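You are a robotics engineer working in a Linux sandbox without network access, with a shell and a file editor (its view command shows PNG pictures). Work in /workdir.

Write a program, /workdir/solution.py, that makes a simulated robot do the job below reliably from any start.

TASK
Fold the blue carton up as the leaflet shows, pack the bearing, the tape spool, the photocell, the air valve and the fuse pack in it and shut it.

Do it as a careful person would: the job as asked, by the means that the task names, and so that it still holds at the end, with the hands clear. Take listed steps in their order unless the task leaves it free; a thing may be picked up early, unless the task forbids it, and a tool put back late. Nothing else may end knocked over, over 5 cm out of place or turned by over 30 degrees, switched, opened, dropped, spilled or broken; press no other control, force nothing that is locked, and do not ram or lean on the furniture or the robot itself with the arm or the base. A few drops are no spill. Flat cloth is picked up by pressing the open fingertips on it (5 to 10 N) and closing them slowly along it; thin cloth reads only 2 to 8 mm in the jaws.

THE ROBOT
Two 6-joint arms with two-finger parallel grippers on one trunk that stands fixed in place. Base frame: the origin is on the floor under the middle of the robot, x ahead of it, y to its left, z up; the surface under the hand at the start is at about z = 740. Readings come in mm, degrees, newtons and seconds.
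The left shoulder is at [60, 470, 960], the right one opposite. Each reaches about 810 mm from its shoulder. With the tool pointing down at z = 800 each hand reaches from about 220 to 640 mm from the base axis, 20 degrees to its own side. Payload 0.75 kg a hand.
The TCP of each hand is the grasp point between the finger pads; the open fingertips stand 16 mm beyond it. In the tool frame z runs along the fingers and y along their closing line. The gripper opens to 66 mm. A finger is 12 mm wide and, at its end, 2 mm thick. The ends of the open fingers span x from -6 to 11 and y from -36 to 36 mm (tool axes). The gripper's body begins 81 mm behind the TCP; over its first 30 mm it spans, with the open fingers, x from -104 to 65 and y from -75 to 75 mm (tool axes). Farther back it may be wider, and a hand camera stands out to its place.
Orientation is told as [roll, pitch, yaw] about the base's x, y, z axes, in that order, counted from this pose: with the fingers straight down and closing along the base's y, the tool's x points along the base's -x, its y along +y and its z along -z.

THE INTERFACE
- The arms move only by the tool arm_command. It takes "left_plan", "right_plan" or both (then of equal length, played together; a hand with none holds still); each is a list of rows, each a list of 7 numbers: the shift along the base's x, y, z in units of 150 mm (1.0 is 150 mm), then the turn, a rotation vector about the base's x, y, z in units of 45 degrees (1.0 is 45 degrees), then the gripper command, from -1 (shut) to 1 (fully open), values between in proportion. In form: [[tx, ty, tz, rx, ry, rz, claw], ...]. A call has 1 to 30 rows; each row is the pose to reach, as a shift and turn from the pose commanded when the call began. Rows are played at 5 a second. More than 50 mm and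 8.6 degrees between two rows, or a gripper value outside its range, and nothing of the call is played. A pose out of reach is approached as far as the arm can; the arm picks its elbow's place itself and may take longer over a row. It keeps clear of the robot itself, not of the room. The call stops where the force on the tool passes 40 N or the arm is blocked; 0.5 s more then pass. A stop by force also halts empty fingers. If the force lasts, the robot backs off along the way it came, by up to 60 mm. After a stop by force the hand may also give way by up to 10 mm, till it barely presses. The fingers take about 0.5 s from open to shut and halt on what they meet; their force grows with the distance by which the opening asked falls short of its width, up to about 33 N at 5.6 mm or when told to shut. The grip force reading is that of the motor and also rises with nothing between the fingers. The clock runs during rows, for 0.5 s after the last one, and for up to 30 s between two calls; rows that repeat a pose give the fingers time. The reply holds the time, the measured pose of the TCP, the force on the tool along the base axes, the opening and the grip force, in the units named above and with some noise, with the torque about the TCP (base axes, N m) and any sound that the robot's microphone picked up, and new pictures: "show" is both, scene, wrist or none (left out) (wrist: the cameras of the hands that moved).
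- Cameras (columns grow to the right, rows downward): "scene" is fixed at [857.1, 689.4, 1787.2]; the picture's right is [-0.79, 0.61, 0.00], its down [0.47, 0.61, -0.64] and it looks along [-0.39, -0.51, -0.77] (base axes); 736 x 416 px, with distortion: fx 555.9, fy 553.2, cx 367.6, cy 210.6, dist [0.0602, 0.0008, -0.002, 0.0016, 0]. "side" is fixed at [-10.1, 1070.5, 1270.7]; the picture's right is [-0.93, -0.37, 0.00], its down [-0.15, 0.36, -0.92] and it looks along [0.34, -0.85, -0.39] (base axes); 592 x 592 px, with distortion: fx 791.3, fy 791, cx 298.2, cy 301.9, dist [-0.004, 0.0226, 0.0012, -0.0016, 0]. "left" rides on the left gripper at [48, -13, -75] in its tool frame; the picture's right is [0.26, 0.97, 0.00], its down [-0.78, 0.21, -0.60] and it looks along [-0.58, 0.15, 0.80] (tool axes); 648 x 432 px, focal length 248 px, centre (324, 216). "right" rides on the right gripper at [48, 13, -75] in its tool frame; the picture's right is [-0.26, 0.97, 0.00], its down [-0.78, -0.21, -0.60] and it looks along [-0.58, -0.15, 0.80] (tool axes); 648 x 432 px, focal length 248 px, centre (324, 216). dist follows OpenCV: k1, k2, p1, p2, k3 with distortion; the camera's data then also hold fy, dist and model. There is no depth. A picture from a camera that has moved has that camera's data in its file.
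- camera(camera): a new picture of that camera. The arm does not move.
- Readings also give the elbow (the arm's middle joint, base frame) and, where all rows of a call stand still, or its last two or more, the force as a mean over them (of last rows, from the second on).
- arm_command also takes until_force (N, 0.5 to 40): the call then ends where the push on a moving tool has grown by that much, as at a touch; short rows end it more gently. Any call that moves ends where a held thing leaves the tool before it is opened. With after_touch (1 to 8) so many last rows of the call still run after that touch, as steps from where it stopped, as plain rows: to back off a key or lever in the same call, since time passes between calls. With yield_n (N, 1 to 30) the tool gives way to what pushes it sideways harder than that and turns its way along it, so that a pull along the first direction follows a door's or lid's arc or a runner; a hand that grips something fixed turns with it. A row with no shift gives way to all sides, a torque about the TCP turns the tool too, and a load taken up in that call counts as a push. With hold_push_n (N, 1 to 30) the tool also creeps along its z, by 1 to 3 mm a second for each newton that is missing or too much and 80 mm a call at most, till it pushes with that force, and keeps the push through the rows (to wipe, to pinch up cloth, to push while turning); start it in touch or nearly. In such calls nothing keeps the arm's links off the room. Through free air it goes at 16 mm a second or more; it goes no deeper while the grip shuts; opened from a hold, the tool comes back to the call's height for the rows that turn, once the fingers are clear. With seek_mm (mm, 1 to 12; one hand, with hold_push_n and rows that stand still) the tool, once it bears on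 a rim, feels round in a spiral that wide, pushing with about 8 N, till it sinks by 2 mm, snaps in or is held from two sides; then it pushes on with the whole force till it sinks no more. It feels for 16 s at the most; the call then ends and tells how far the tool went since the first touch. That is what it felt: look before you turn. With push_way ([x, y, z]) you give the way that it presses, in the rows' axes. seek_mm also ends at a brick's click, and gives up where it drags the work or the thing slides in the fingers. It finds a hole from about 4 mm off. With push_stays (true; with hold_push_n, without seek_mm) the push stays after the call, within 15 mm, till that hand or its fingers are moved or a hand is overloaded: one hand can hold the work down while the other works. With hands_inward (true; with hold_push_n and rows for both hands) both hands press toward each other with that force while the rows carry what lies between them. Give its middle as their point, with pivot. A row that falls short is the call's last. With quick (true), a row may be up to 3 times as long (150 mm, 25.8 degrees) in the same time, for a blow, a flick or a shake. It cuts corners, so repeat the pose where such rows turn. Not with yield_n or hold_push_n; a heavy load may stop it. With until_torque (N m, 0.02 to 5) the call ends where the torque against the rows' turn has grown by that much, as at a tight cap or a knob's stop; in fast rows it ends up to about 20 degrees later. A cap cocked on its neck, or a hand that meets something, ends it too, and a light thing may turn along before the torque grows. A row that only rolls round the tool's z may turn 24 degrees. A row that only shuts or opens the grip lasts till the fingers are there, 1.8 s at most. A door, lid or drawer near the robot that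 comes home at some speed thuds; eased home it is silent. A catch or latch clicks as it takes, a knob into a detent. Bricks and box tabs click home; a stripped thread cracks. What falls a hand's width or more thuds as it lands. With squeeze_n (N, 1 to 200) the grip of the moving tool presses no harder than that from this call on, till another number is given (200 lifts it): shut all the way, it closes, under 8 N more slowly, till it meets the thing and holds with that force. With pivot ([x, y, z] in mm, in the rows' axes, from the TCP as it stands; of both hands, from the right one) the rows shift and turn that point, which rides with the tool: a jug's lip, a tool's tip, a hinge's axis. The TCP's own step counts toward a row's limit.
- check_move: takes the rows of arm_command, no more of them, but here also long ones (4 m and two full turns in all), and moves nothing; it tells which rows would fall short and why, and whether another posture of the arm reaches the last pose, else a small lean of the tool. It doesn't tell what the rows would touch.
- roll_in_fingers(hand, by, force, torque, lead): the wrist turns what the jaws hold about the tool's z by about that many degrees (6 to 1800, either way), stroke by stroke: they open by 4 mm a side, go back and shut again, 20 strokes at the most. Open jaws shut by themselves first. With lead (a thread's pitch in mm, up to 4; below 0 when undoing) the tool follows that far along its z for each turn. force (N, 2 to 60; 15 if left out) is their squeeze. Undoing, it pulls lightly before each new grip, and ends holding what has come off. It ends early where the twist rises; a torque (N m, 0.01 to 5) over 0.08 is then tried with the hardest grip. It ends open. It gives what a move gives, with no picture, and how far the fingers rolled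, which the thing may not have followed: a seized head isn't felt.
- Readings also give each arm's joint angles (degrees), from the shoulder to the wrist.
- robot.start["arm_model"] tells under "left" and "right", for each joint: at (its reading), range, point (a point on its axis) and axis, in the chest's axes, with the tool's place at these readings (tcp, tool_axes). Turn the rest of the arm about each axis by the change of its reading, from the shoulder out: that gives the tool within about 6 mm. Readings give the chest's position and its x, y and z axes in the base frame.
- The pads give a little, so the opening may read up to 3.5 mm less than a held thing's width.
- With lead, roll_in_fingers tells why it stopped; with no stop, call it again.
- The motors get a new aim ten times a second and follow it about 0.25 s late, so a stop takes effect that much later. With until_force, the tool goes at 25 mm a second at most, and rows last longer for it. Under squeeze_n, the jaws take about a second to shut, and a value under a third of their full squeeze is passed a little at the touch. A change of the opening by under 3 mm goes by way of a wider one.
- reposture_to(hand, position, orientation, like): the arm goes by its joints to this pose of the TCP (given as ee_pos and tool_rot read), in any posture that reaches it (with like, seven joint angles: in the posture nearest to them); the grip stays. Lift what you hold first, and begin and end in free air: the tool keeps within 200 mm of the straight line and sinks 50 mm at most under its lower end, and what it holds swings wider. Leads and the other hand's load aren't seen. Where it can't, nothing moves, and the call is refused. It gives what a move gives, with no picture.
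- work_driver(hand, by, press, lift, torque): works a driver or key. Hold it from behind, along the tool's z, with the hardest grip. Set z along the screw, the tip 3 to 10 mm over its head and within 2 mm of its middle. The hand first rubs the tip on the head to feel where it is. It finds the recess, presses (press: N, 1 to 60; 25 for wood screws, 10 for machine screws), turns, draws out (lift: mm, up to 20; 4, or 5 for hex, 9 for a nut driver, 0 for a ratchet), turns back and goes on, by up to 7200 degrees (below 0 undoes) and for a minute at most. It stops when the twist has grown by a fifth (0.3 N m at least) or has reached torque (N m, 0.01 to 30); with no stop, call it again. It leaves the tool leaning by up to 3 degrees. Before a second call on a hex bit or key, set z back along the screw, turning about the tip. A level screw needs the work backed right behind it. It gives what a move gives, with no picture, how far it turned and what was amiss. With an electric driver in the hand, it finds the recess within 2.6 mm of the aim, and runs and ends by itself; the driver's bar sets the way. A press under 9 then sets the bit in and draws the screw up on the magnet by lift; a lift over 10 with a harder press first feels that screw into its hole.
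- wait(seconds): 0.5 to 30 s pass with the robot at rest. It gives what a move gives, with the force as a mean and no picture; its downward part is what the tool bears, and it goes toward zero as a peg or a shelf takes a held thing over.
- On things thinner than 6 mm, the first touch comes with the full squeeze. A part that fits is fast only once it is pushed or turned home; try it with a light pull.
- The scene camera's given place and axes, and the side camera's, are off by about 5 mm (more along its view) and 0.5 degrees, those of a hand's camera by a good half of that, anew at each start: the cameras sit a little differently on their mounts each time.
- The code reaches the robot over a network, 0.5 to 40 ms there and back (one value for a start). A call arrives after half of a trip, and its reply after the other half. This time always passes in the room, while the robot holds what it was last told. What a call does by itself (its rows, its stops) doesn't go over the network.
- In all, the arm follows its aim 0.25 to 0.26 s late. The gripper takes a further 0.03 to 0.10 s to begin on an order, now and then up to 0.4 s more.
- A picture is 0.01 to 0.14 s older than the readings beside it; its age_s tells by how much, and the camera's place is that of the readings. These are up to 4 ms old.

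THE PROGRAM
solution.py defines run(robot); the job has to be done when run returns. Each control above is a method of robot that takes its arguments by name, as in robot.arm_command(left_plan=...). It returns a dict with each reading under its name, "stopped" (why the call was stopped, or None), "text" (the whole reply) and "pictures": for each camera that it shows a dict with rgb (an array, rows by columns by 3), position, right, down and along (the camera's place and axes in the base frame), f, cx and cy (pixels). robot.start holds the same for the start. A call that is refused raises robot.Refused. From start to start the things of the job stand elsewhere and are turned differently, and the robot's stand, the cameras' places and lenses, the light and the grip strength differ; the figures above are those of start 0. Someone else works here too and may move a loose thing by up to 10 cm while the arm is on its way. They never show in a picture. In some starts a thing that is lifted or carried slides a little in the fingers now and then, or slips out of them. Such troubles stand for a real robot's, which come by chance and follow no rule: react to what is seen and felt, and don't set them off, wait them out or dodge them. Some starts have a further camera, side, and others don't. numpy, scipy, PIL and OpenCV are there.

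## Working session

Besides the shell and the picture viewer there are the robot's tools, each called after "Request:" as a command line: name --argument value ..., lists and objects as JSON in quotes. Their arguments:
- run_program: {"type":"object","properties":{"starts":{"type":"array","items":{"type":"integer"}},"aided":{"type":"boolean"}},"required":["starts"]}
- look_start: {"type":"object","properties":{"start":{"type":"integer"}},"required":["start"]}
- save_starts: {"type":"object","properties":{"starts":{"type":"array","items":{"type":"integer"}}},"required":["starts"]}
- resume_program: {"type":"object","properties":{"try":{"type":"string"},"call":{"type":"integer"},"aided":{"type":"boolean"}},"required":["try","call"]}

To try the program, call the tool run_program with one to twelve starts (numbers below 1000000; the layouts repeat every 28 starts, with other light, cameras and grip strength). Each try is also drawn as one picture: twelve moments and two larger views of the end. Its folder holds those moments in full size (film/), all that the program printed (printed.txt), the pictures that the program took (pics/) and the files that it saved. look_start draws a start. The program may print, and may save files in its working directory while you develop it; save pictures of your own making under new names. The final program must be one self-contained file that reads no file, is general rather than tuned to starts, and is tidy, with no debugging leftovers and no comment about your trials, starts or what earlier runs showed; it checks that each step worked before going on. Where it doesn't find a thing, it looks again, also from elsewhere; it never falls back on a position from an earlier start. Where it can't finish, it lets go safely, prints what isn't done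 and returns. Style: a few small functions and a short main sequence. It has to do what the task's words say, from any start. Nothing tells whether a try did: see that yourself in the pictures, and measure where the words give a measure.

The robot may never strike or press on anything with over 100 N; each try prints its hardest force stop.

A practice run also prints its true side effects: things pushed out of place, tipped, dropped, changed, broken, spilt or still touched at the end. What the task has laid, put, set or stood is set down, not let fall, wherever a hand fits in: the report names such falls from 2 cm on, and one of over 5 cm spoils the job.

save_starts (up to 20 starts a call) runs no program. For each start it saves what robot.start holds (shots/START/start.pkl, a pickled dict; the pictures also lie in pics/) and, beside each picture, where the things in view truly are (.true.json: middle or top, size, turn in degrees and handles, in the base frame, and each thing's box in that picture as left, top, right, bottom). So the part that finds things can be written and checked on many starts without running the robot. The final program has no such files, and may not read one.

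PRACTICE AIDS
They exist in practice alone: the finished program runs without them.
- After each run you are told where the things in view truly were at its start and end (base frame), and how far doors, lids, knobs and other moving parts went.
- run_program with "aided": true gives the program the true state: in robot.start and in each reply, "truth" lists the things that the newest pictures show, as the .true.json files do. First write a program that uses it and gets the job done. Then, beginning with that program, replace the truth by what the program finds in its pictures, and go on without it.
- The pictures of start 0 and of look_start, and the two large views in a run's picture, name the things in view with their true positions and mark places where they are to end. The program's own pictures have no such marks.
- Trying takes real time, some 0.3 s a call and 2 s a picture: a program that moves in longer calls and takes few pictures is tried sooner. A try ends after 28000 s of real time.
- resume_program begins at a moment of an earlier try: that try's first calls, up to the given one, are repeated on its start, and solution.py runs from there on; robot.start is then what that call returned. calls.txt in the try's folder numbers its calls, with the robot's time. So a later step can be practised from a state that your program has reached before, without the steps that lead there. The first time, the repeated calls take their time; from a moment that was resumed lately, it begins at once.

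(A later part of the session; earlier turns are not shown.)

```bash
cd /workdir && ls && wc -l src/*.py && cat src/a_arm.py src/c_hands.py
```

```text
dev
lg.sh
mk.sh
mockall.sh
out.sh
pics
runs
shots
sm.sh
solution.py
src
start0
tmp
tools
  233 src/a_arm.py
  280 src/b_see.py
   67 src/b_things.py
   81 src/c_hands.py
  163 src/d_pack.py
  313 src/e_job.py
   22 src/f_main.py
 1159 total
import contextlib
import copy
import functools

import cv2
import numpy as np
from scipy.ndimage import map_coordinates
from scipy.optimize import approx_fprime
from scipy.spatial import KDTree
from scipy.spatial.transform import Rotation

X, Y, Z = np.eye(3)
TABLE = 740.0
OPEN = 66.0
BITE = 15.0
TRIES = 4
SIDES = ("near", X), ("far", -X)
DOWN = np.diag([-1.0, 1.0, -1.0])
TIP = np.array([4.0, 0.0, 16.0])
LINKS = np.array([[0, 0, 0], [59.55, 0, 300], [0, 0, 200], [0, 0, 100], [0, 0, 104.7], [0, 0, 95]])
LIMITS = np.array([[-175, -104, 2, -175, -105, -175], [175, 70, 178, 175, 126, 175]])
STIFFNESS = np.radians([75, 275, 290, 76, 160, 10.4])


class Failed(Exception):
    """A step did not do what it should."""


def unit(v):
    return v / np.linalg.norm(v, axis=-1, keepdims=True)


def turn(degrees):
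    """Rotation matrix of a rotation vector."""
    return cv2.Rodrigues(np.radians(degrees))[0]


def turn_of(R):
    return np.degrees(Rotation.from_matrix(R).as_rotvec())


def arc(a, b, degrees):
    """The direction so many degrees from a toward b."""
    return a * np.cos(np.radians(degrees)) + b * np.sin(np.radians(degrees))


def wrap(degrees):
    return (degrees + 180) % 360 - 180


class Arm:
    """One arm. Moves are queued in true coordinates, with sag, friction and a wanted push fed forward."""

    def __init__(self, name, reply):
        self.name, self.side = name, 1 if name == "left" else -1
        self.shoulder = np.array([60.0, 470.0 * self.side, 960.0])
        self.error = np.zeros(19)
        self.read(reply)
        self.halt()
        self.sent, self.gap, self.point, self.finger, self.lags = self.reading, OPEN, TIP, 0, []

    def halt(self):
        """Drop what is queued, and go on from where the arm is."""
        self.q, self.way, self.push, self.rows = self.joints, np.zeros(6), 0 * Z, []

    def read(self, reply):
        self.joints = np.delete(np.array(reply[self.name + "_joint angles"], float), 2)
        R = Rotation.from_euler("xyz", reply[self.name + "_tool_rot"], degrees=True).as_matrix() @ DOWN
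        self.reading = np.array(reply[self.name + "_ee_pos"], float), R
        self.width = reply[self.name + "_gripper_width"]

    def chain(self, q):
        """Joint points, joint axes, TCP and tool axes of the nominal arm."""
        p, R, points, axes = self.shoulder, np.eye(3), [], []
        roll = -self.side * Z
        for angle, axis, link in zip(q, (roll, Y, Y, roll, Y, roll), LINKS):
            points.append(p)
            axes.append(R @ axis)
            R = R @ turn(axis * angle)
            p = p + R @ link
        return np.array(points), np.array(axes), p, R

    def inverse(self, p, R):
        wrist = p - LINKS[4:, 2].sum() * R[:, 2] - self.shoulder
        a, b, d = np.linalg.norm(LINKS[1]), LINKS[2:4, 2].sum(), np.linalg.norm(wrist)
        if d > a + b - 1:
            raise Failed("out of reach")
        kink = np.arctan2(LINKS[1, 0], LINKS[1, 2])
        q1 = np.arctan2(wrist[1], wrist[0])
        q2 = np.arccos(wrist[2] / d) - np.arccos((a * a + d * d - b * b) / (2 * a * d)) - kink
        q3 = np.pi - np.arccos((a * a + b * b - d * d) / (2 * a * b)) + kink
        M = Rotation.from_euler("ZY", [q1, q2 + q3]).as_matrix().T @ R
        q4, q5, q6 = np.arctan2(M[1, 2], M[0, 2]), np.arccos(min(M[2, 2], 1)), np.arctan2(M[2, 1], -M[2, 0])
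        both = np.degrees([[q1, q2, q3, q4, q5, q6], [q1, q2, q3, q4 + np.pi, -q5, q6 + np.pi]])
        return wrap(both * [-self.side, 1, 1, -self.side, 1, -self.side])

    def true_tool(self, q, error):
        """Tool pose with joint offsets, a shifted and tilted mount and longer links."""
        points, _, p, R = self.chain(q + error[:6])
        p = p + unit(points[2] - points[1]) * error[11] + unit(points[4] - points[2]) * error[12]
        tilt = turn([*error[9:11], 0])
        return self.shoulder + error[6:9] + tilt @ (p - self.shoulder), tilt @ R

    def true_view(self, view, error, wobble=np.zeros(6)):
        """A view of this hand's camera, from where that truly is. The wobble shifts and turns the hand further."""
        (p0, R0), (p, R) = self.chain(view.joints)[2:], self.true_tool(view.joints, error)
        R, view = turn(wobble[3:]) @ R, copy.copy(view)
        view.position = p + wobble[:3] + R @ ((view.position - p0) @ R0 + error[13:16])
        view.axes = R @ turn(error[16:]) @ R0.T @ view.axes
        return view

    def offset(self, gap):
        return self.point + Y * self.finger * gap / 2

    def aim(self):
        """Where the working point is wanted, and the tool's axes."""
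        p, R = self.true_tool(self.q, self.error)
        return p + R @ self.offset(self.gap), R

    def tip(self):
        """Where the working point is."""
        p, R = self.true_tool(self.joints, self.error)
        return p + self.reading[0] - self.chain(self.joints)[2] + R @ self.offset(self.width)

    def solve(self, p, R, gap, near=None):
        """Joint readings that truly put the working point at p."""
        p = p - R @ self.offset(gap)
        p1, R1 = p, R
        for _ in range(3):
            both = self.inverse(p1, R1) - self.error[:6]
            q = both[0 if near is None else np.abs(both - near).sum(1).argmin()]
            p2, R2 = self.true_tool(q, self.error)
            p1, R1 = p1 + p - p2, R @ R2.T @ R1
        if (q < LIMITS[0]).any() or (q > LIMITS[1]).any():
            raise Failed("beyond a joint's range")
        return q

    def loads(self):
        """Per joint, the terms that its lag is made of: offset, weight, friction and friction under weight."""
        points, axes, _, R = self.chain(self.q)
        masses = (points[1] + points[2]) / 2, (points[2] + points[4]) / 2, points[4] + R @ [-12, 0, 100]
        weight = np.zeros(6)
        for mass, n in zip(masses, (2, 3, 6)):
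            weight[:n] += (np.cross(mass - points[:n], -0.00785 * Z) * axes[:n]).sum(1)
        return np.stack([np.ones(6), weight, -self.way, -self.way * abs(weight)], 1)

    def lag(self):
        """How far each joint will rest from its command, by a prior and by the free moves so far."""
        prior = np.array([[0, 0, .11, 0], [.1, .11, .15, .08], [.1, .11, .15, .1],
                          [0, .55, .23, 0], [0, .55, .2, 0], [0, 0, .2, 0]])
        A = np.tile(np.diag((0.12 / np.array([.15, .05, .12, .03])) ** 2), (6, 1, 1))
        b = np.einsum("jab,jb->ja", A, prior)
        for loads, lag in self.lags:
            loads = loads * (abs(loads[:, 2:3]) > 0.95)
            A, b = A + loads[:, :, None] * loads[:, None], b + loads * lag[:, None]
        return (self.loads() * np.linalg.solve(A, b[..., None])[..., 0]).sum(1)

    def queue(self, q, gap, push):
        self.way = np.clip(self.way + (q - self.q) / 0.1, -1, 1)
        self.q, self.gap, self.push = q, gap, push
        points, axes, p, R = self.chain(q)
        torque = np.cross(axes, p + R @ self.offset(gap) - points) @ push / 1000
        p, R = self.chain(q - self.lag() + torque / STIFFNESS)[2:]
        p0, R0 = self.rows[-1][:2] if self.rows else self.sent
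        spin = turn_of(R @ R0.T)
        n = int(max(np.linalg.norm(p - p0) / 48, np.linalg.norm(spin) / 8.4)) + 1
        self.rows += [(p0 + (p - p0) * k / n, turn(spin * k / n) @ R0, gap) for k in range(1, n + 1)]

    def to(self, p=None, R=None, gap=None, push=None, step=20, rows=1):
        """Queue a straight move; what is left out stays."""
        (p0, R0), gap0, push0 = self.aim(), self.gap, self.push
        p, R, gap, push = (old if new is None else new for old, new in zip((p0, R0, gap0, push0), (p, R, gap, push)))
        spin = turn_of(R @ R0.T)
        n = max(rows, int(max(np.linalg.norm(p - p0) / step, np.linalg.norm(spin) / 7)) + 1)
        for k in np.arange(1, n + 1) / n:
            g = gap0 + (gap - gap0) * k
            self.queue(self.solve(p0 + (p - p0) * k, turn(spin * k) @ R0, g, self.q), g, push0 + (push - push0) * k)

    def by(self, shift, **more):
        self.to(self.aim()[0] + shift, **more)

    def fly(self, p, R, gap, bulge=0 * Z):
        """Queue a move by the joints through free air, bowed out by bulge and easing in at its end."""
        q0, q1 = self.q, self.solve(p, R, gap)
        p, R = self.true_tool((q0 + q1) / 2, self.error)
        bow = (self.inverse(p + bulge, R)[0] - self.inverse(p, R)[0]) * [1, 1, 1, 0, 0, 0]

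        def joints(k):
            return q0 + (q1 - q0) * k + 4 * k * (1 - k) * bow
        poses = [self.chain(joints(k))[2:] for k in np.linspace(0, 1, 9)]
        n = int(8 * max(max(np.linalg.norm(a[0] - b[0]) / 42, np.linalg.norm(turn_of(a[1] @ b[1].T)) / 8)
                        for a, b in zip(poses, poses[1:]))) + 1
        for k in [*range(1, n), n - 0.4, n - 0.1, n]:
            self.queue(joints(k / n), gap, 0 * Z)


class Rig:
    """The robot with its two arms."""

    def __init__(self, robot):
        self.robot = robot
        self.arms = [Arm(name, robot.start) for name in ("left", "right")]

    def play(self, free=False, show="none", **options):
        """Play what the arms have queued, together. Moves that end in free air teach the joints' lag."""
        moving = [arm for arm in self.arms if arm.rows]
        while n := min(30, max(len(arm.rows) for arm in self.arms)):
            plans = {}
            for arm in (arm for arm in moving if arm.rows):
                rows, arm.rows = (arm.rows + arm.rows[-1:] * n)[:n], arm.rows[n:]
                p0, R0 = arm.sent
                plans[arm.name + "_plan"] = [np.r_[(p - p0) / 150, turn_of(R @ R0.T) / 45, gap / 33 - 1].tolist()
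                                             for p, R, gap in rows]
                arm.sent = rows[-1][:2]
            last = not any(arm.rows for arm in moving)
            reply = self.robot.arm_command(**plans, show=show if last else "none", **options)
            for arm in self.arms:
                arm.read(reply)
            if reply["stopped"] or "out of reach" in reply["text"]:
                for arm in moving:
                    arm.halt()
                    arm.sent = arm.chain(arm.q - arm.lag())[2:]
                raise Failed(reply["stopped"] or "out of reach")
        for arm in (arm for arm in moving if free and not arm.push.any()):
            lags = arm.joints - arm.inverse(*arm.sent)
            arm.lags += [(arm.loads(), lag) for lag in lags if np.abs(lag - arm.lag()).max() < 1]
        return reply

    def repose(self, arm, p):
        """Bring an arm to a pose with the fingers down, at which its command is known exactly."""
        arm.q, arm.push, arm.sent = arm.inverse(p, DOWN)[0], 0 * Z, (p, DOWN)
        arm.read(self.robot.reposture_to(hand=arm.name, position=p.tolist(), orientation=[0, 0, 0],
                                         like=np.insert(arm.q, 2, 0).tolist()))


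def tool_axes(lean, facing):
    """Tool axes with the fingers leaning so many degrees toward x and y, and the camera looking that way."""
    z = unit(np.tan(np.radians(lean)) - Z)
    y = unit(np.cross(facing, z))
    return np.stack([np.cross(y, z), y, z], 1)


class Hands(Tracker):
    """Basic moves, given in the carton's frame."""

    def at(self, p):
        return self.origin + self.axes @ p

    def local(self, p):
        return (p - self.origin) @ self.axes

    def tool(self, lean, facing):
        return tool_axes(self.axes @ lean, self.axes @ facing)

    def other(self, arm):
        return self.arms[arm is self.arms[0]]

    def inward(self, arm):
        return Y if arm is self.front else -Y

    def use(self, arm, R, out=0 * Z):
        """Work with the lower corner of the fingertip on the side toward out, or of both."""
        arm.point = TIP + X * np.clip(-40 * R[2, 0], -5.5, 5.5)
        arm.finger = np.sign(R[:, 1] @ self.axes @ out)

    def move(self, arm, p=None, push=None, **more):
        arm.to(None if p is None else self.at(p), push=None if push is None else self.axes @ push, **more)

    def shove(self, arm, p, push, **more):
        """Move with a push on the card, which the other hand, holding it, meets."""
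        self.move(arm, p, push, **more)
        holder = self.other(arm)
        self.move(holder, push=push * [-0.5, -0.5, 0] + holder.push * Z, rows=max(1, len(arm.rows) - len(holder.rows)))

    def rise(self, arm, height=80):
        if arm.push.any():
            arm.to(push=0 * Z)
        arm.by(Z * max(0, TABLE + height - arm.aim()[0][2]), step=25)

    def hover(self, arm, p, R, gap=OPEN, out=0 * Z, bow=1):
        """Fly to p, clear of the parts and the walls, and over the lid if that stands in between."""
        start, R0, top = self.local(arm.aim()[0]), arm.aim()[1], self.carton.top()
        height = np.clip(top[2] + 24, 45, 76)
        self.rise(arm, height)
        self.use(arm, R, out)
        if top[2] > 120 and (start - top)[1] * (p - top)[1] < 0:
            for end in (start, p):
                arm.fly(self.at(top + 60 * np.sign(end - top) * Y + 25 * Z), R, gap)
        bow = min(bow, np.linalg.norm((p - start)[:2]) / 150 + np.linalg.norm(turn_of(R @ R0.T)) / 90)
        arm.fly(self.at(p + Z * max(0, height - p[2])), R, gap, bow * (top[2] < 120) * (50 * arm.side * Y + 40 * Z))
        self.move(arm, p)

    def park(self, arm):
        inward = self.inward(arm)
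        self.hover(arm, 50 * Y - 280 * inward + 130 * Z, self.tool(10 * inward, inward))

    def hold(self, arm, p, lean, facing, force=16):
        """Press the card down with shut fingers."""
        self.hover(arm, p + 45 * Z, self.tool(lean, facing), 0)
        self.play(free=True)
        self.move(arm, p + 12 * Z)
        self.move(arm, p + 4 * Z, rows=2)
        self.move(arm, push=-force * Z, rows=2)
        self.play()

    def view(self, arm):
        return View(self.play(free=True, show="wrist"), arm)

    def look(self, arm, moved=2):
        """Finish the moves queued, and measure the carton with this hand's camera."""
        view = self.view(arm)
        self.measure([view])
        if not self.fit(view, moved):
            raise Failed("the carton is not as it was expected")
```

```bash
cd /workdir && cat src/e_job.py src/f_main.py
```

```text
def wall_tip(wall, roll):
    """Where a fingertip lies behind the end of the front wall, raised and rolled over by these angles."""
    inner = wall + roll
    return (-81.6 * Y + 2.5 * Z + 48 * arc(-Y, Z, wall) + 6.7 * arc(-Y, Z, wall + roll / 2) + 46.4 * arc(-Y, Z, inner)
            + np.interp(inner, [100, 220], [5, 1.5]) * arc(-Y, Z, inner - 90) - 11 * arc(-Y, Z, max(inner, 85)))


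def on_lid(wall, lid, along_lid, flap=0, along_flap=0):
    """A point on the outside of the lid or its flap, with the creases at these angles."""
    return (81.6 * Y + 1.5 * Z + 48.1 * arc(Y, Z, wall) + along_lid * arc(Y, Z, wall + lid)
            + along_flap * arc(Y, Z, wall + lid + flap) + 1.5 * arc(Y, Z, wall + lid + flap - 90))


def lid_tip(wall, lid):
    """Where a fingertip lies behind the end of the lid."""
    return on_lid(wall, lid, 154) + Z - 18 * arc(Y, Z, max(wall + lid, 48))


class Job(Packer):
    """The folding. Each step looks first and does what is still missing, so it can be repeated."""

    def drag_tool(self, arm):
        facing = unit(self.inward(arm) - 0.8 * X)
        return self.tool(14 * facing, facing)

    def drag(self, spots):
        """Press both hands on the blank and slide it to the work pose."""
        start, goal = self.pose, self.work_pose()
        for arm, p in spots.items():
            self.move(arm, p + 4.5 * Z, step=14)
            self.move(arm, push=-12 * Z, rows=2)
        self.play()
        spots = {arm: self.local(arm.tip()) for arm in spots}
        for pose in np.linspace(start, goal, int(abs(goal - start) @ [1, 1, 2] / 12) + 2):
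            self.place(pose)
            for arm, p in spots.items():
                self.move(arm, p, -11 * Z, R=self.drag_tool(arm))
        for _ in range(2):
            self.play()
            for arm, p in spots.items():
                arm.by((self.at(p) - arm.tip()) * [1, 1, 0], step=10, rows=2)
        self.play()
        for arm in spots:
            arm.to(arm.tip(), rows=2)

    def centre_blank(self):
        for _ in range(4):
            spots = {arm: p + np.clip(self.at(p)[0] - 390, -60, 60) * X
                     for arm, p in ((self.front, -30 * Y), (self.back, 200 * Y))}
            for arm, p in spots.items():
                self.hover(arm, p + 90 * Z, self.drag_tool(arm), 20, bow=0)
            reply = self.play(free=True, show="wrist")
            if not (self.fit(View(reply, self.front), 12) and self.fit(View(reply, self.back), 1)):
                raise Failed("the blank is not where it was expected")
            if (abs(self.pose - self.work_pose()) < [7, 12, 3]).all():
                return
            self.drag(spots)
        raise Failed("the blank does not slide")

    def sweep(self, arm, hinge, out, width, top, press):
        """Turn a panel up with one fingertip, which bites on its cut edge and then rolls round it."""
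        edge = hinge + width * out + Z
        self.move(arm, edge + 6 * out + 20 * Z)
        self.move(arm, edge + 6 * out, step=10)
        self.move(arm, push=-8 * Z, rows=2)
        self.play()
        edge[2] = self.local(arm.tip())[2]
        self.shove(arm, edge, -3 * Z - BITE * out, rows=5)
        self.shove(arm, edge, -1 * Z - BITE * out, rows=2)
        self.play()
        slack = self.local(arm.tip()) - edge

        def tip(angle):
            return (edge + slack * max(0, 1 - angle / 90) + width * (arc(out, Z, angle) - out)
                    + np.interp(angle, [50, 90], [0, 1]) * (1.5 * arc(out, Z, angle - 90) - 4 * arc(out, Z, angle)))
        for angle in [*range(0, 24, 4), *np.linspace(24, top, (top - 24) // 7 + 1)]:
            turning = 220 / width * min(1, angle / 13)
            biting = np.interp(angle, [45, 85, 110], [BITE, -2, 0])
            self.shove(arm, tip(angle), turning * arc(Z, -out, min(angle, 155)) - biting * arc(out, Z, angle),
                       gap=np.interp(angle, [50, 100], [OPEN, 30]))
        self.peek()
        for force in range(8, press + 1, 4):
            self.move(arm, push=force * arc(Z, -out, 155))
            self.peek()
        self.shove(arm, tip(0.8 * top), -biting / 2 * arc(out, Z, top))
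        for angle in (0.65 * top, 0.5 * top):
            self.shove(arm, tip(angle), 0 * Z)
        self.move(arm, tip(0.5 * top) + 10 * out)

    def fold(self, arm, name, hinge, out, width, R, top, wanted, press=0):
        """Pry a panel up and bend it over, until it springs back no farther than to the angle wanted."""
        for _ in range(8):
            self.hover(arm, hinge + (width + 6) * out + 72 * Z, R, out=out)
            self.look(arm)
            angle = sum(self.carton[crease] for crease in self.watched[0])
            if angle >= wanted:
                return
            self.sweep(arm, hinge, out, width, 45 if angle < 8 and top > 90 else top, press)
            self.carton[name] = wanted
        raise Failed(f"the {name} does not stay up")

    def side_tool(self, arm, out):
        return self.tool(-8 * out + (22 if out[0] > 0 else 40) * self.inward(arm), self.inward(arm))

    def hold_base(self, arm):
        if (abs(self.pose - self.work_pose()) > [16, 25, 6]).any():
            self.centre_blank()
        if arm.push.any():
            return
        self.park(self.other(arm))
        self.play(free=True)
        if arm is self.front:
            self.hold(arm, -10 * Y - 10 * X, 42 * Y + 8 * X, Y)
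        else:
            self.hold(arm, 40 * Y, -40 * Y, -Y)

    def fold_sides(self):
        for where, out in SIDES:
            self.hold_base(self.front)
            self.watched = [{where + " side": range(0, 109, 6)}, {where + " front ear": range(-60, 13, 6)},
                            {where + " back ear": range(-60, 13, 6)}]
            self.fold(self.back, where + " side", 96.5 * out + 40 * Y, out, 48.2, self.side_tool(self.back, out),
                      top=152, wanted=68, press=20)

    def fold_ear(self, arm, where, out):
        end, name = -self.inward(arm), f"{where} {'front' if arm is self.front else 'back'} ear"
        self.watched = [{where + " side": range(54, 103, 8), name: range(-60, 115, 6)}]

        def tip(angle):
            return 97 * out + 78.3 * end + 46 * arc(end, -out, angle) + 3 * arc(out, end, angle) + 11 * Z
        for _ in range(4):
            self.hover(arm, tip(0) + 65 * Z, self.side_tool(arm, out), out=out)
            self.look(arm)
            if self.carton[name] > 72:
                return
            start = max(self.carton[name] - 35, -70)
            self.move(arm, tip(start) + 60 * Z)
            self.move(arm, tip(start))
            for angle in np.linspace(start, 163, int((163 - start) / 10)):
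                self.move(arm, tip(angle), 1.5 * arc(-out, -end, angle), gap=np.interp(angle, [90, 130], [OPEN, 20]))
            self.play()
            for angle in np.linspace(163, 75, 6):
                self.move(arm, tip(angle), 0 * Z)
            self.carton[name] = 85
        raise Failed(f"the {name} does not stay in")

    def right_side(self, arm, out):
        self.hover(arm, 135 * out - 30 * Y + 34 * Z, self.side_tool(arm, out), out=out)
        self.move(arm, 98 * out - 30 * Y + 36 * Z, -2 * out, step=10)
        self.play()
        self.move(arm, 120 * out - 30 * Y + 40 * Z, 0 * Z)

    def fold_ears(self, end):
        arm = getattr(self, end)
        for where, out in SIDES[::-1]:
            self.hold_base(self.other(arm))
            self.fold_ear(arm, where, out)
            if end == "front" and self.carton[where + " side"] < 78:
                self.right_side(arm, out)
                self.fold_ear(arm, where, out)

    def wall_tool(self, lean):
        return self.tool(lean * Y - 10 * X, -X)

    def roll_wall(self, arm):
        """From under its end, raise the front wall and roll it over the ears."""
        self.hover(arm, wall_tip(10, 0) - 15 * Y, self.wall_tool(22), 0, Y)
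        for wall, roll in np.linspace((10, 0), (80, 20), 10):
            push = 3 * arc(Z, Y, wall + roll) - np.interp(wall, [30, 60], [8, 0]) * arc(-Y, Z, wall)
            self.shove(arm, wall_tip(wall, roll), push, rows=3 if wall == 10 else 1)
        for roll in range(30, 181, 5):
            wall = np.interp(roll, [20, 60, 180], [80, 87, 90])
            p = wall_tip(wall, roll)
            self.shove(arm, p, 8 * arc(Z, Y, min(180, wall + roll + 25)) * (roll < 165),
                       R=self.wall_tool(np.interp(roll, [30, 130], [22, 0])), gap=p[1] + 83 + (180 - roll) / 15)
        self.shove(arm, None, 0 * Z, gap=0, rows=2)

    def latch_wall(self, arm):
        """Pinch the foot of the doubled wall and rock it, so that its tabs find their slots."""
        self.shove(arm, -60 * Y + 12 * Z, 0 * Z, R=self.wall_tool(-12), gap=30, rows=3)
        self.use(arm, arm.aim()[1])
        self.move(arm, -77 * Y + 10 * Z, gap=0, rows=3)
        for lean in (-12, -6, 0, 6, 0, -6):
            self.move(arm, R=self.wall_tool(lean), rows=3)
            self.play()
        arm.to(gap=40, rows=3)

    def fold_front(self):
        arm = self.front
        self.hold_base(self.back)
        self.watched = [{"front wall": range(0, 91, 10), "wall top": range(0, 91, 45), "inner wall": range(0, 101, 10)}]
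        self.fold(arm, "inner wall", -131 * Y, -Y, 51.7, self.wall_tool(12), top=60, wanted=16)
        self.roll_wall(arm)
        self.play()
        self.latch_wall(arm)
        self.carton["front wall"] = self.carton["wall top"] = self.carton["inner wall"] = 90
        self.hover(arm, -110 * Y + 80 * Z, self.wall_tool(0))
        self.look(arm)
        if self.carton["front wall"] < 84:
            raise Failed("the front wall has not latched")

    def pull_forward(self):
        """Pull the tray by its front wall, until both hands reach the lid."""
        arm, self.watched = self.front, [{where + " side": range(70, 101, 5)} for where, _ in SIDES]
        self.park(self.back)
        self.hover(arm, -78 * Y + 25 * Z, self.tool(0 * X, -X), 30)
        arm.to(gap=0, rows=3)
        self.play()
        self.place(self.work_pose(65))
        self.move(arm, -78 * Y + 25 * Z, R=self.tool(0 * X, -X), step=12)
        arm.to(rows=2)
        arm.to(gap=30, rows=3)
        self.rise(arm, 110)
        arm.to(gap=OPEN, rows=2)
        self.look(arm, moved=8)

    def fold_lid_edges(self):
        self.park(self.back)
        self.hold(self.front, 205 * Y, 40 * Y - 8 * X, Y)
        for where, out in SIDES:
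            self.watched = [{where + " wing": range(0, 121, 6)}]
            self.fold(self.back, where + " wing", 92 * out + 250 * Y, out, 39.4, self.tool(-8 * out - 42 * Y, -Y),
                      top=175, wanted=84)
        self.watched = [{"flap": range(0, 121, 6)}]
        self.fold(self.back, "flap", 282.9 * Y - 40 * X, Y, 39.5, self.tool(8 * X - 15 * Y, -X), top=125, wanted=55)

    def raise_back(self):
        """Tip the lid up by the root of its flap, then get under it and stand the back wall up."""
        arm, R = self.back, self.tool(-42 * Y, -X)
        self.watched = [{"back wall": range(0, 61, 6), "lid": range(0, 43, 3)}]
        self.hold(self.front, -10 * Y, 30 * Y + 6 * X, -X)
        for _ in range(5):
            self.hover(arm, 325 * Y + 75 * Z, R, out=Y)
            self.look(arm)
            if self.carton["back wall"] > 25:
                return
            if self.carton["lid"] < 10:
                self.move(arm, 315 * Y + 5 * Z)
                for lid in np.linspace(0, 40, 8):
                    self.shove(arm, on_lid(0, lid, 153.2, 67, 4), arc(Z, -Y, lid) - 10 * arc(Y, Z, lid), rows=1 if lid else 6)
                self.shove(arm, lid_tip(0, 18) + 25 * Y + 20 * Z, 0 * Z)
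                continue
            self.move(arm, lid_tip(0, self.carton["lid"]) + 25 * Y)
            for wall in np.linspace(0, 90, 14):
                push = 1.5 * arc(Z, -Y, wall + 25) - np.interp(wall, [10, 40], [5, 0]) * arc(Y, Z, wall + 15)
                self.shove(arm, lid_tip(wall, min(30, 14 + wall)), push, rows=1 if wall else 3, step=30)
            self.play()
            for wall in np.linspace(90, 20, 8):
                self.shove(arm, lid_tip(wall, 5 + wall / 4), 0 * Z, step=30)
            self.move(arm, 325 * Y + 75 * Z)
            self.carton["back wall"] = 40
        raise Failed("the back wall does not come up")

    def shut_lid(self):
        front, back = self.front, self.back
        self.park(back)
        self.hover(front, -100 * Y + 90 * Z, self.tool(25 * Y, Y))
        self.look(front)
        self.hold(front, -80 * Y + 48 * Z - 60 * X, 52 * Y - 5 * X, Y, 9)
        self.hover(back, 325 * Y + 120 * Z, self.tool(-42 * Y, -X), out=Y)
        self.move(back, 20 * X + lid_tip(20, 10))
        for wall, lid in np.linspace((35, 14), (75, 45), 8):
            self.move(back, 20 * X + lid_tip(wall, lid), arc(Z, -Y, wall + lid), step=30)
        for wall, lid, r in np.linspace((80, 52, 130), (87, 64, 55), 6):
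            self.move(back, 20 * X + on_lid(wall, lid, r), 150 / r * arc(Z, -Y, wall + lid), step=30)
        self.play()
        back.finger = -back.finger
        self.move(back, 20 * X + on_lid(88, 66, 110), R=self.tool(-17 * Y, -X))
        self.move(back, 20 * X + on_lid(88, 66, 42))
        self.move(back, R=self.tool(-34 * Y, -X), rows=2)
        self.move(back, 20 * X + on_lid(88, 66, 53))
        self.peek()  # dev
        self.move(front, push=0 * Z)
        self.move(front, -110 * Y + 85 * Z - 60 * X)
        self.carton["back wall"], self.carton["lid"] = 88, 72
        self.hover(front, on_lid(88, 70, 153.2, 60, 20) - 25 * Y, self.tool(45 * Y, -X), 0)
        self.move(back, 20 * X + on_lid(88, 72, 55), R=self.tool(-30 * Y, -X), rows=2)
        self.watched = [{"back wall": range(70, 95, 4), "lid": range(45, 97, 3)}, {"flap": range(50, 101, 6)}]
        self.peek()  # dev
        for flap in range(60, 111, 10):
            self.move(front, on_lid(88, 72, 153.2, flap, 20), (flap - 60) / 6 * arc(Y, Z, 250 + flap))
        self.peek()  # dev
        for lid in range(74, 83, 2):
            self.move(front, on_lid(88, lid, 153.2, 182 - lid, 20))
            self.move(back, 20 * X + on_lid(88, lid, 55), R=self.tool((lid - 102) * Y, -X))
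        self.peek()  # dev
        self.move(front, -95 * Y + 70 * Z, 0 * Z, rows=3)
        self.play()
        self.move(back, 20 * X + on_lid(90, 91, 55), -10 * Z, R=self.tool(-15 * Y, -X), rows=4)
        self.peek()  # dev
        self.move(front, -95 * Y + 95 * Z)
        self.move(front, -55 * Y + 95 * Z)
        self.move(front, -55 * Y + 50 * Z, -8 * Z)
        self.play()
        self.rise(back, 120)
        self.play()
        self.carton["lid"], self.carton["flap"] = 93, 87
        self.park(back)
        self.park(front)
        self.look(front, moved=6)
        if self.carton["back wall"] + self.carton["lid"] < 176:
            raise Failed("the lid has sprung open")

    def steps(self):
        return ([("clear room for the blank", self.clear_room), ("bring the blank within reach", self.centre_blank),
                 ("fold the sides up", self.fold_sides)]
                + [(f"fold the {end} ears in", functools.partial(self.fold_ears, end)) for end in ("back", "front")]
                + [("fold and latch the front wall", self.fold_front), ("pull the tray forward", self.pull_forward),
                   ("fold the lid's wings and flap", self.fold_lid_edges), ("fold the back wall up", self.raise_back)]
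                + [(f"pack the {part.name}", functools.partial(self.pack, part)) for part in self.parts]
                + [("shut the lid", self.shut_lid)])


def attempt(job, name, step):
    """Try a step a few times. After a failure, let go and look at everything again."""
    for _ in range(TRIES):
        try:
            if job.lost:
                job.survey()
            step()
            return True
        except (Failed, job.robot.Refused) as why:
            print(f"Could not {name}: {why}")
            job.let_go()
    return False


def run(robot):
    job = Job(robot)
    steps = job.steps()
    while steps and attempt(job, *steps[0]):
        steps.pop(0)
    print("Not done: " + ", ".join(name for name, _ in steps) if steps else "The carton is packed and shut.")
```

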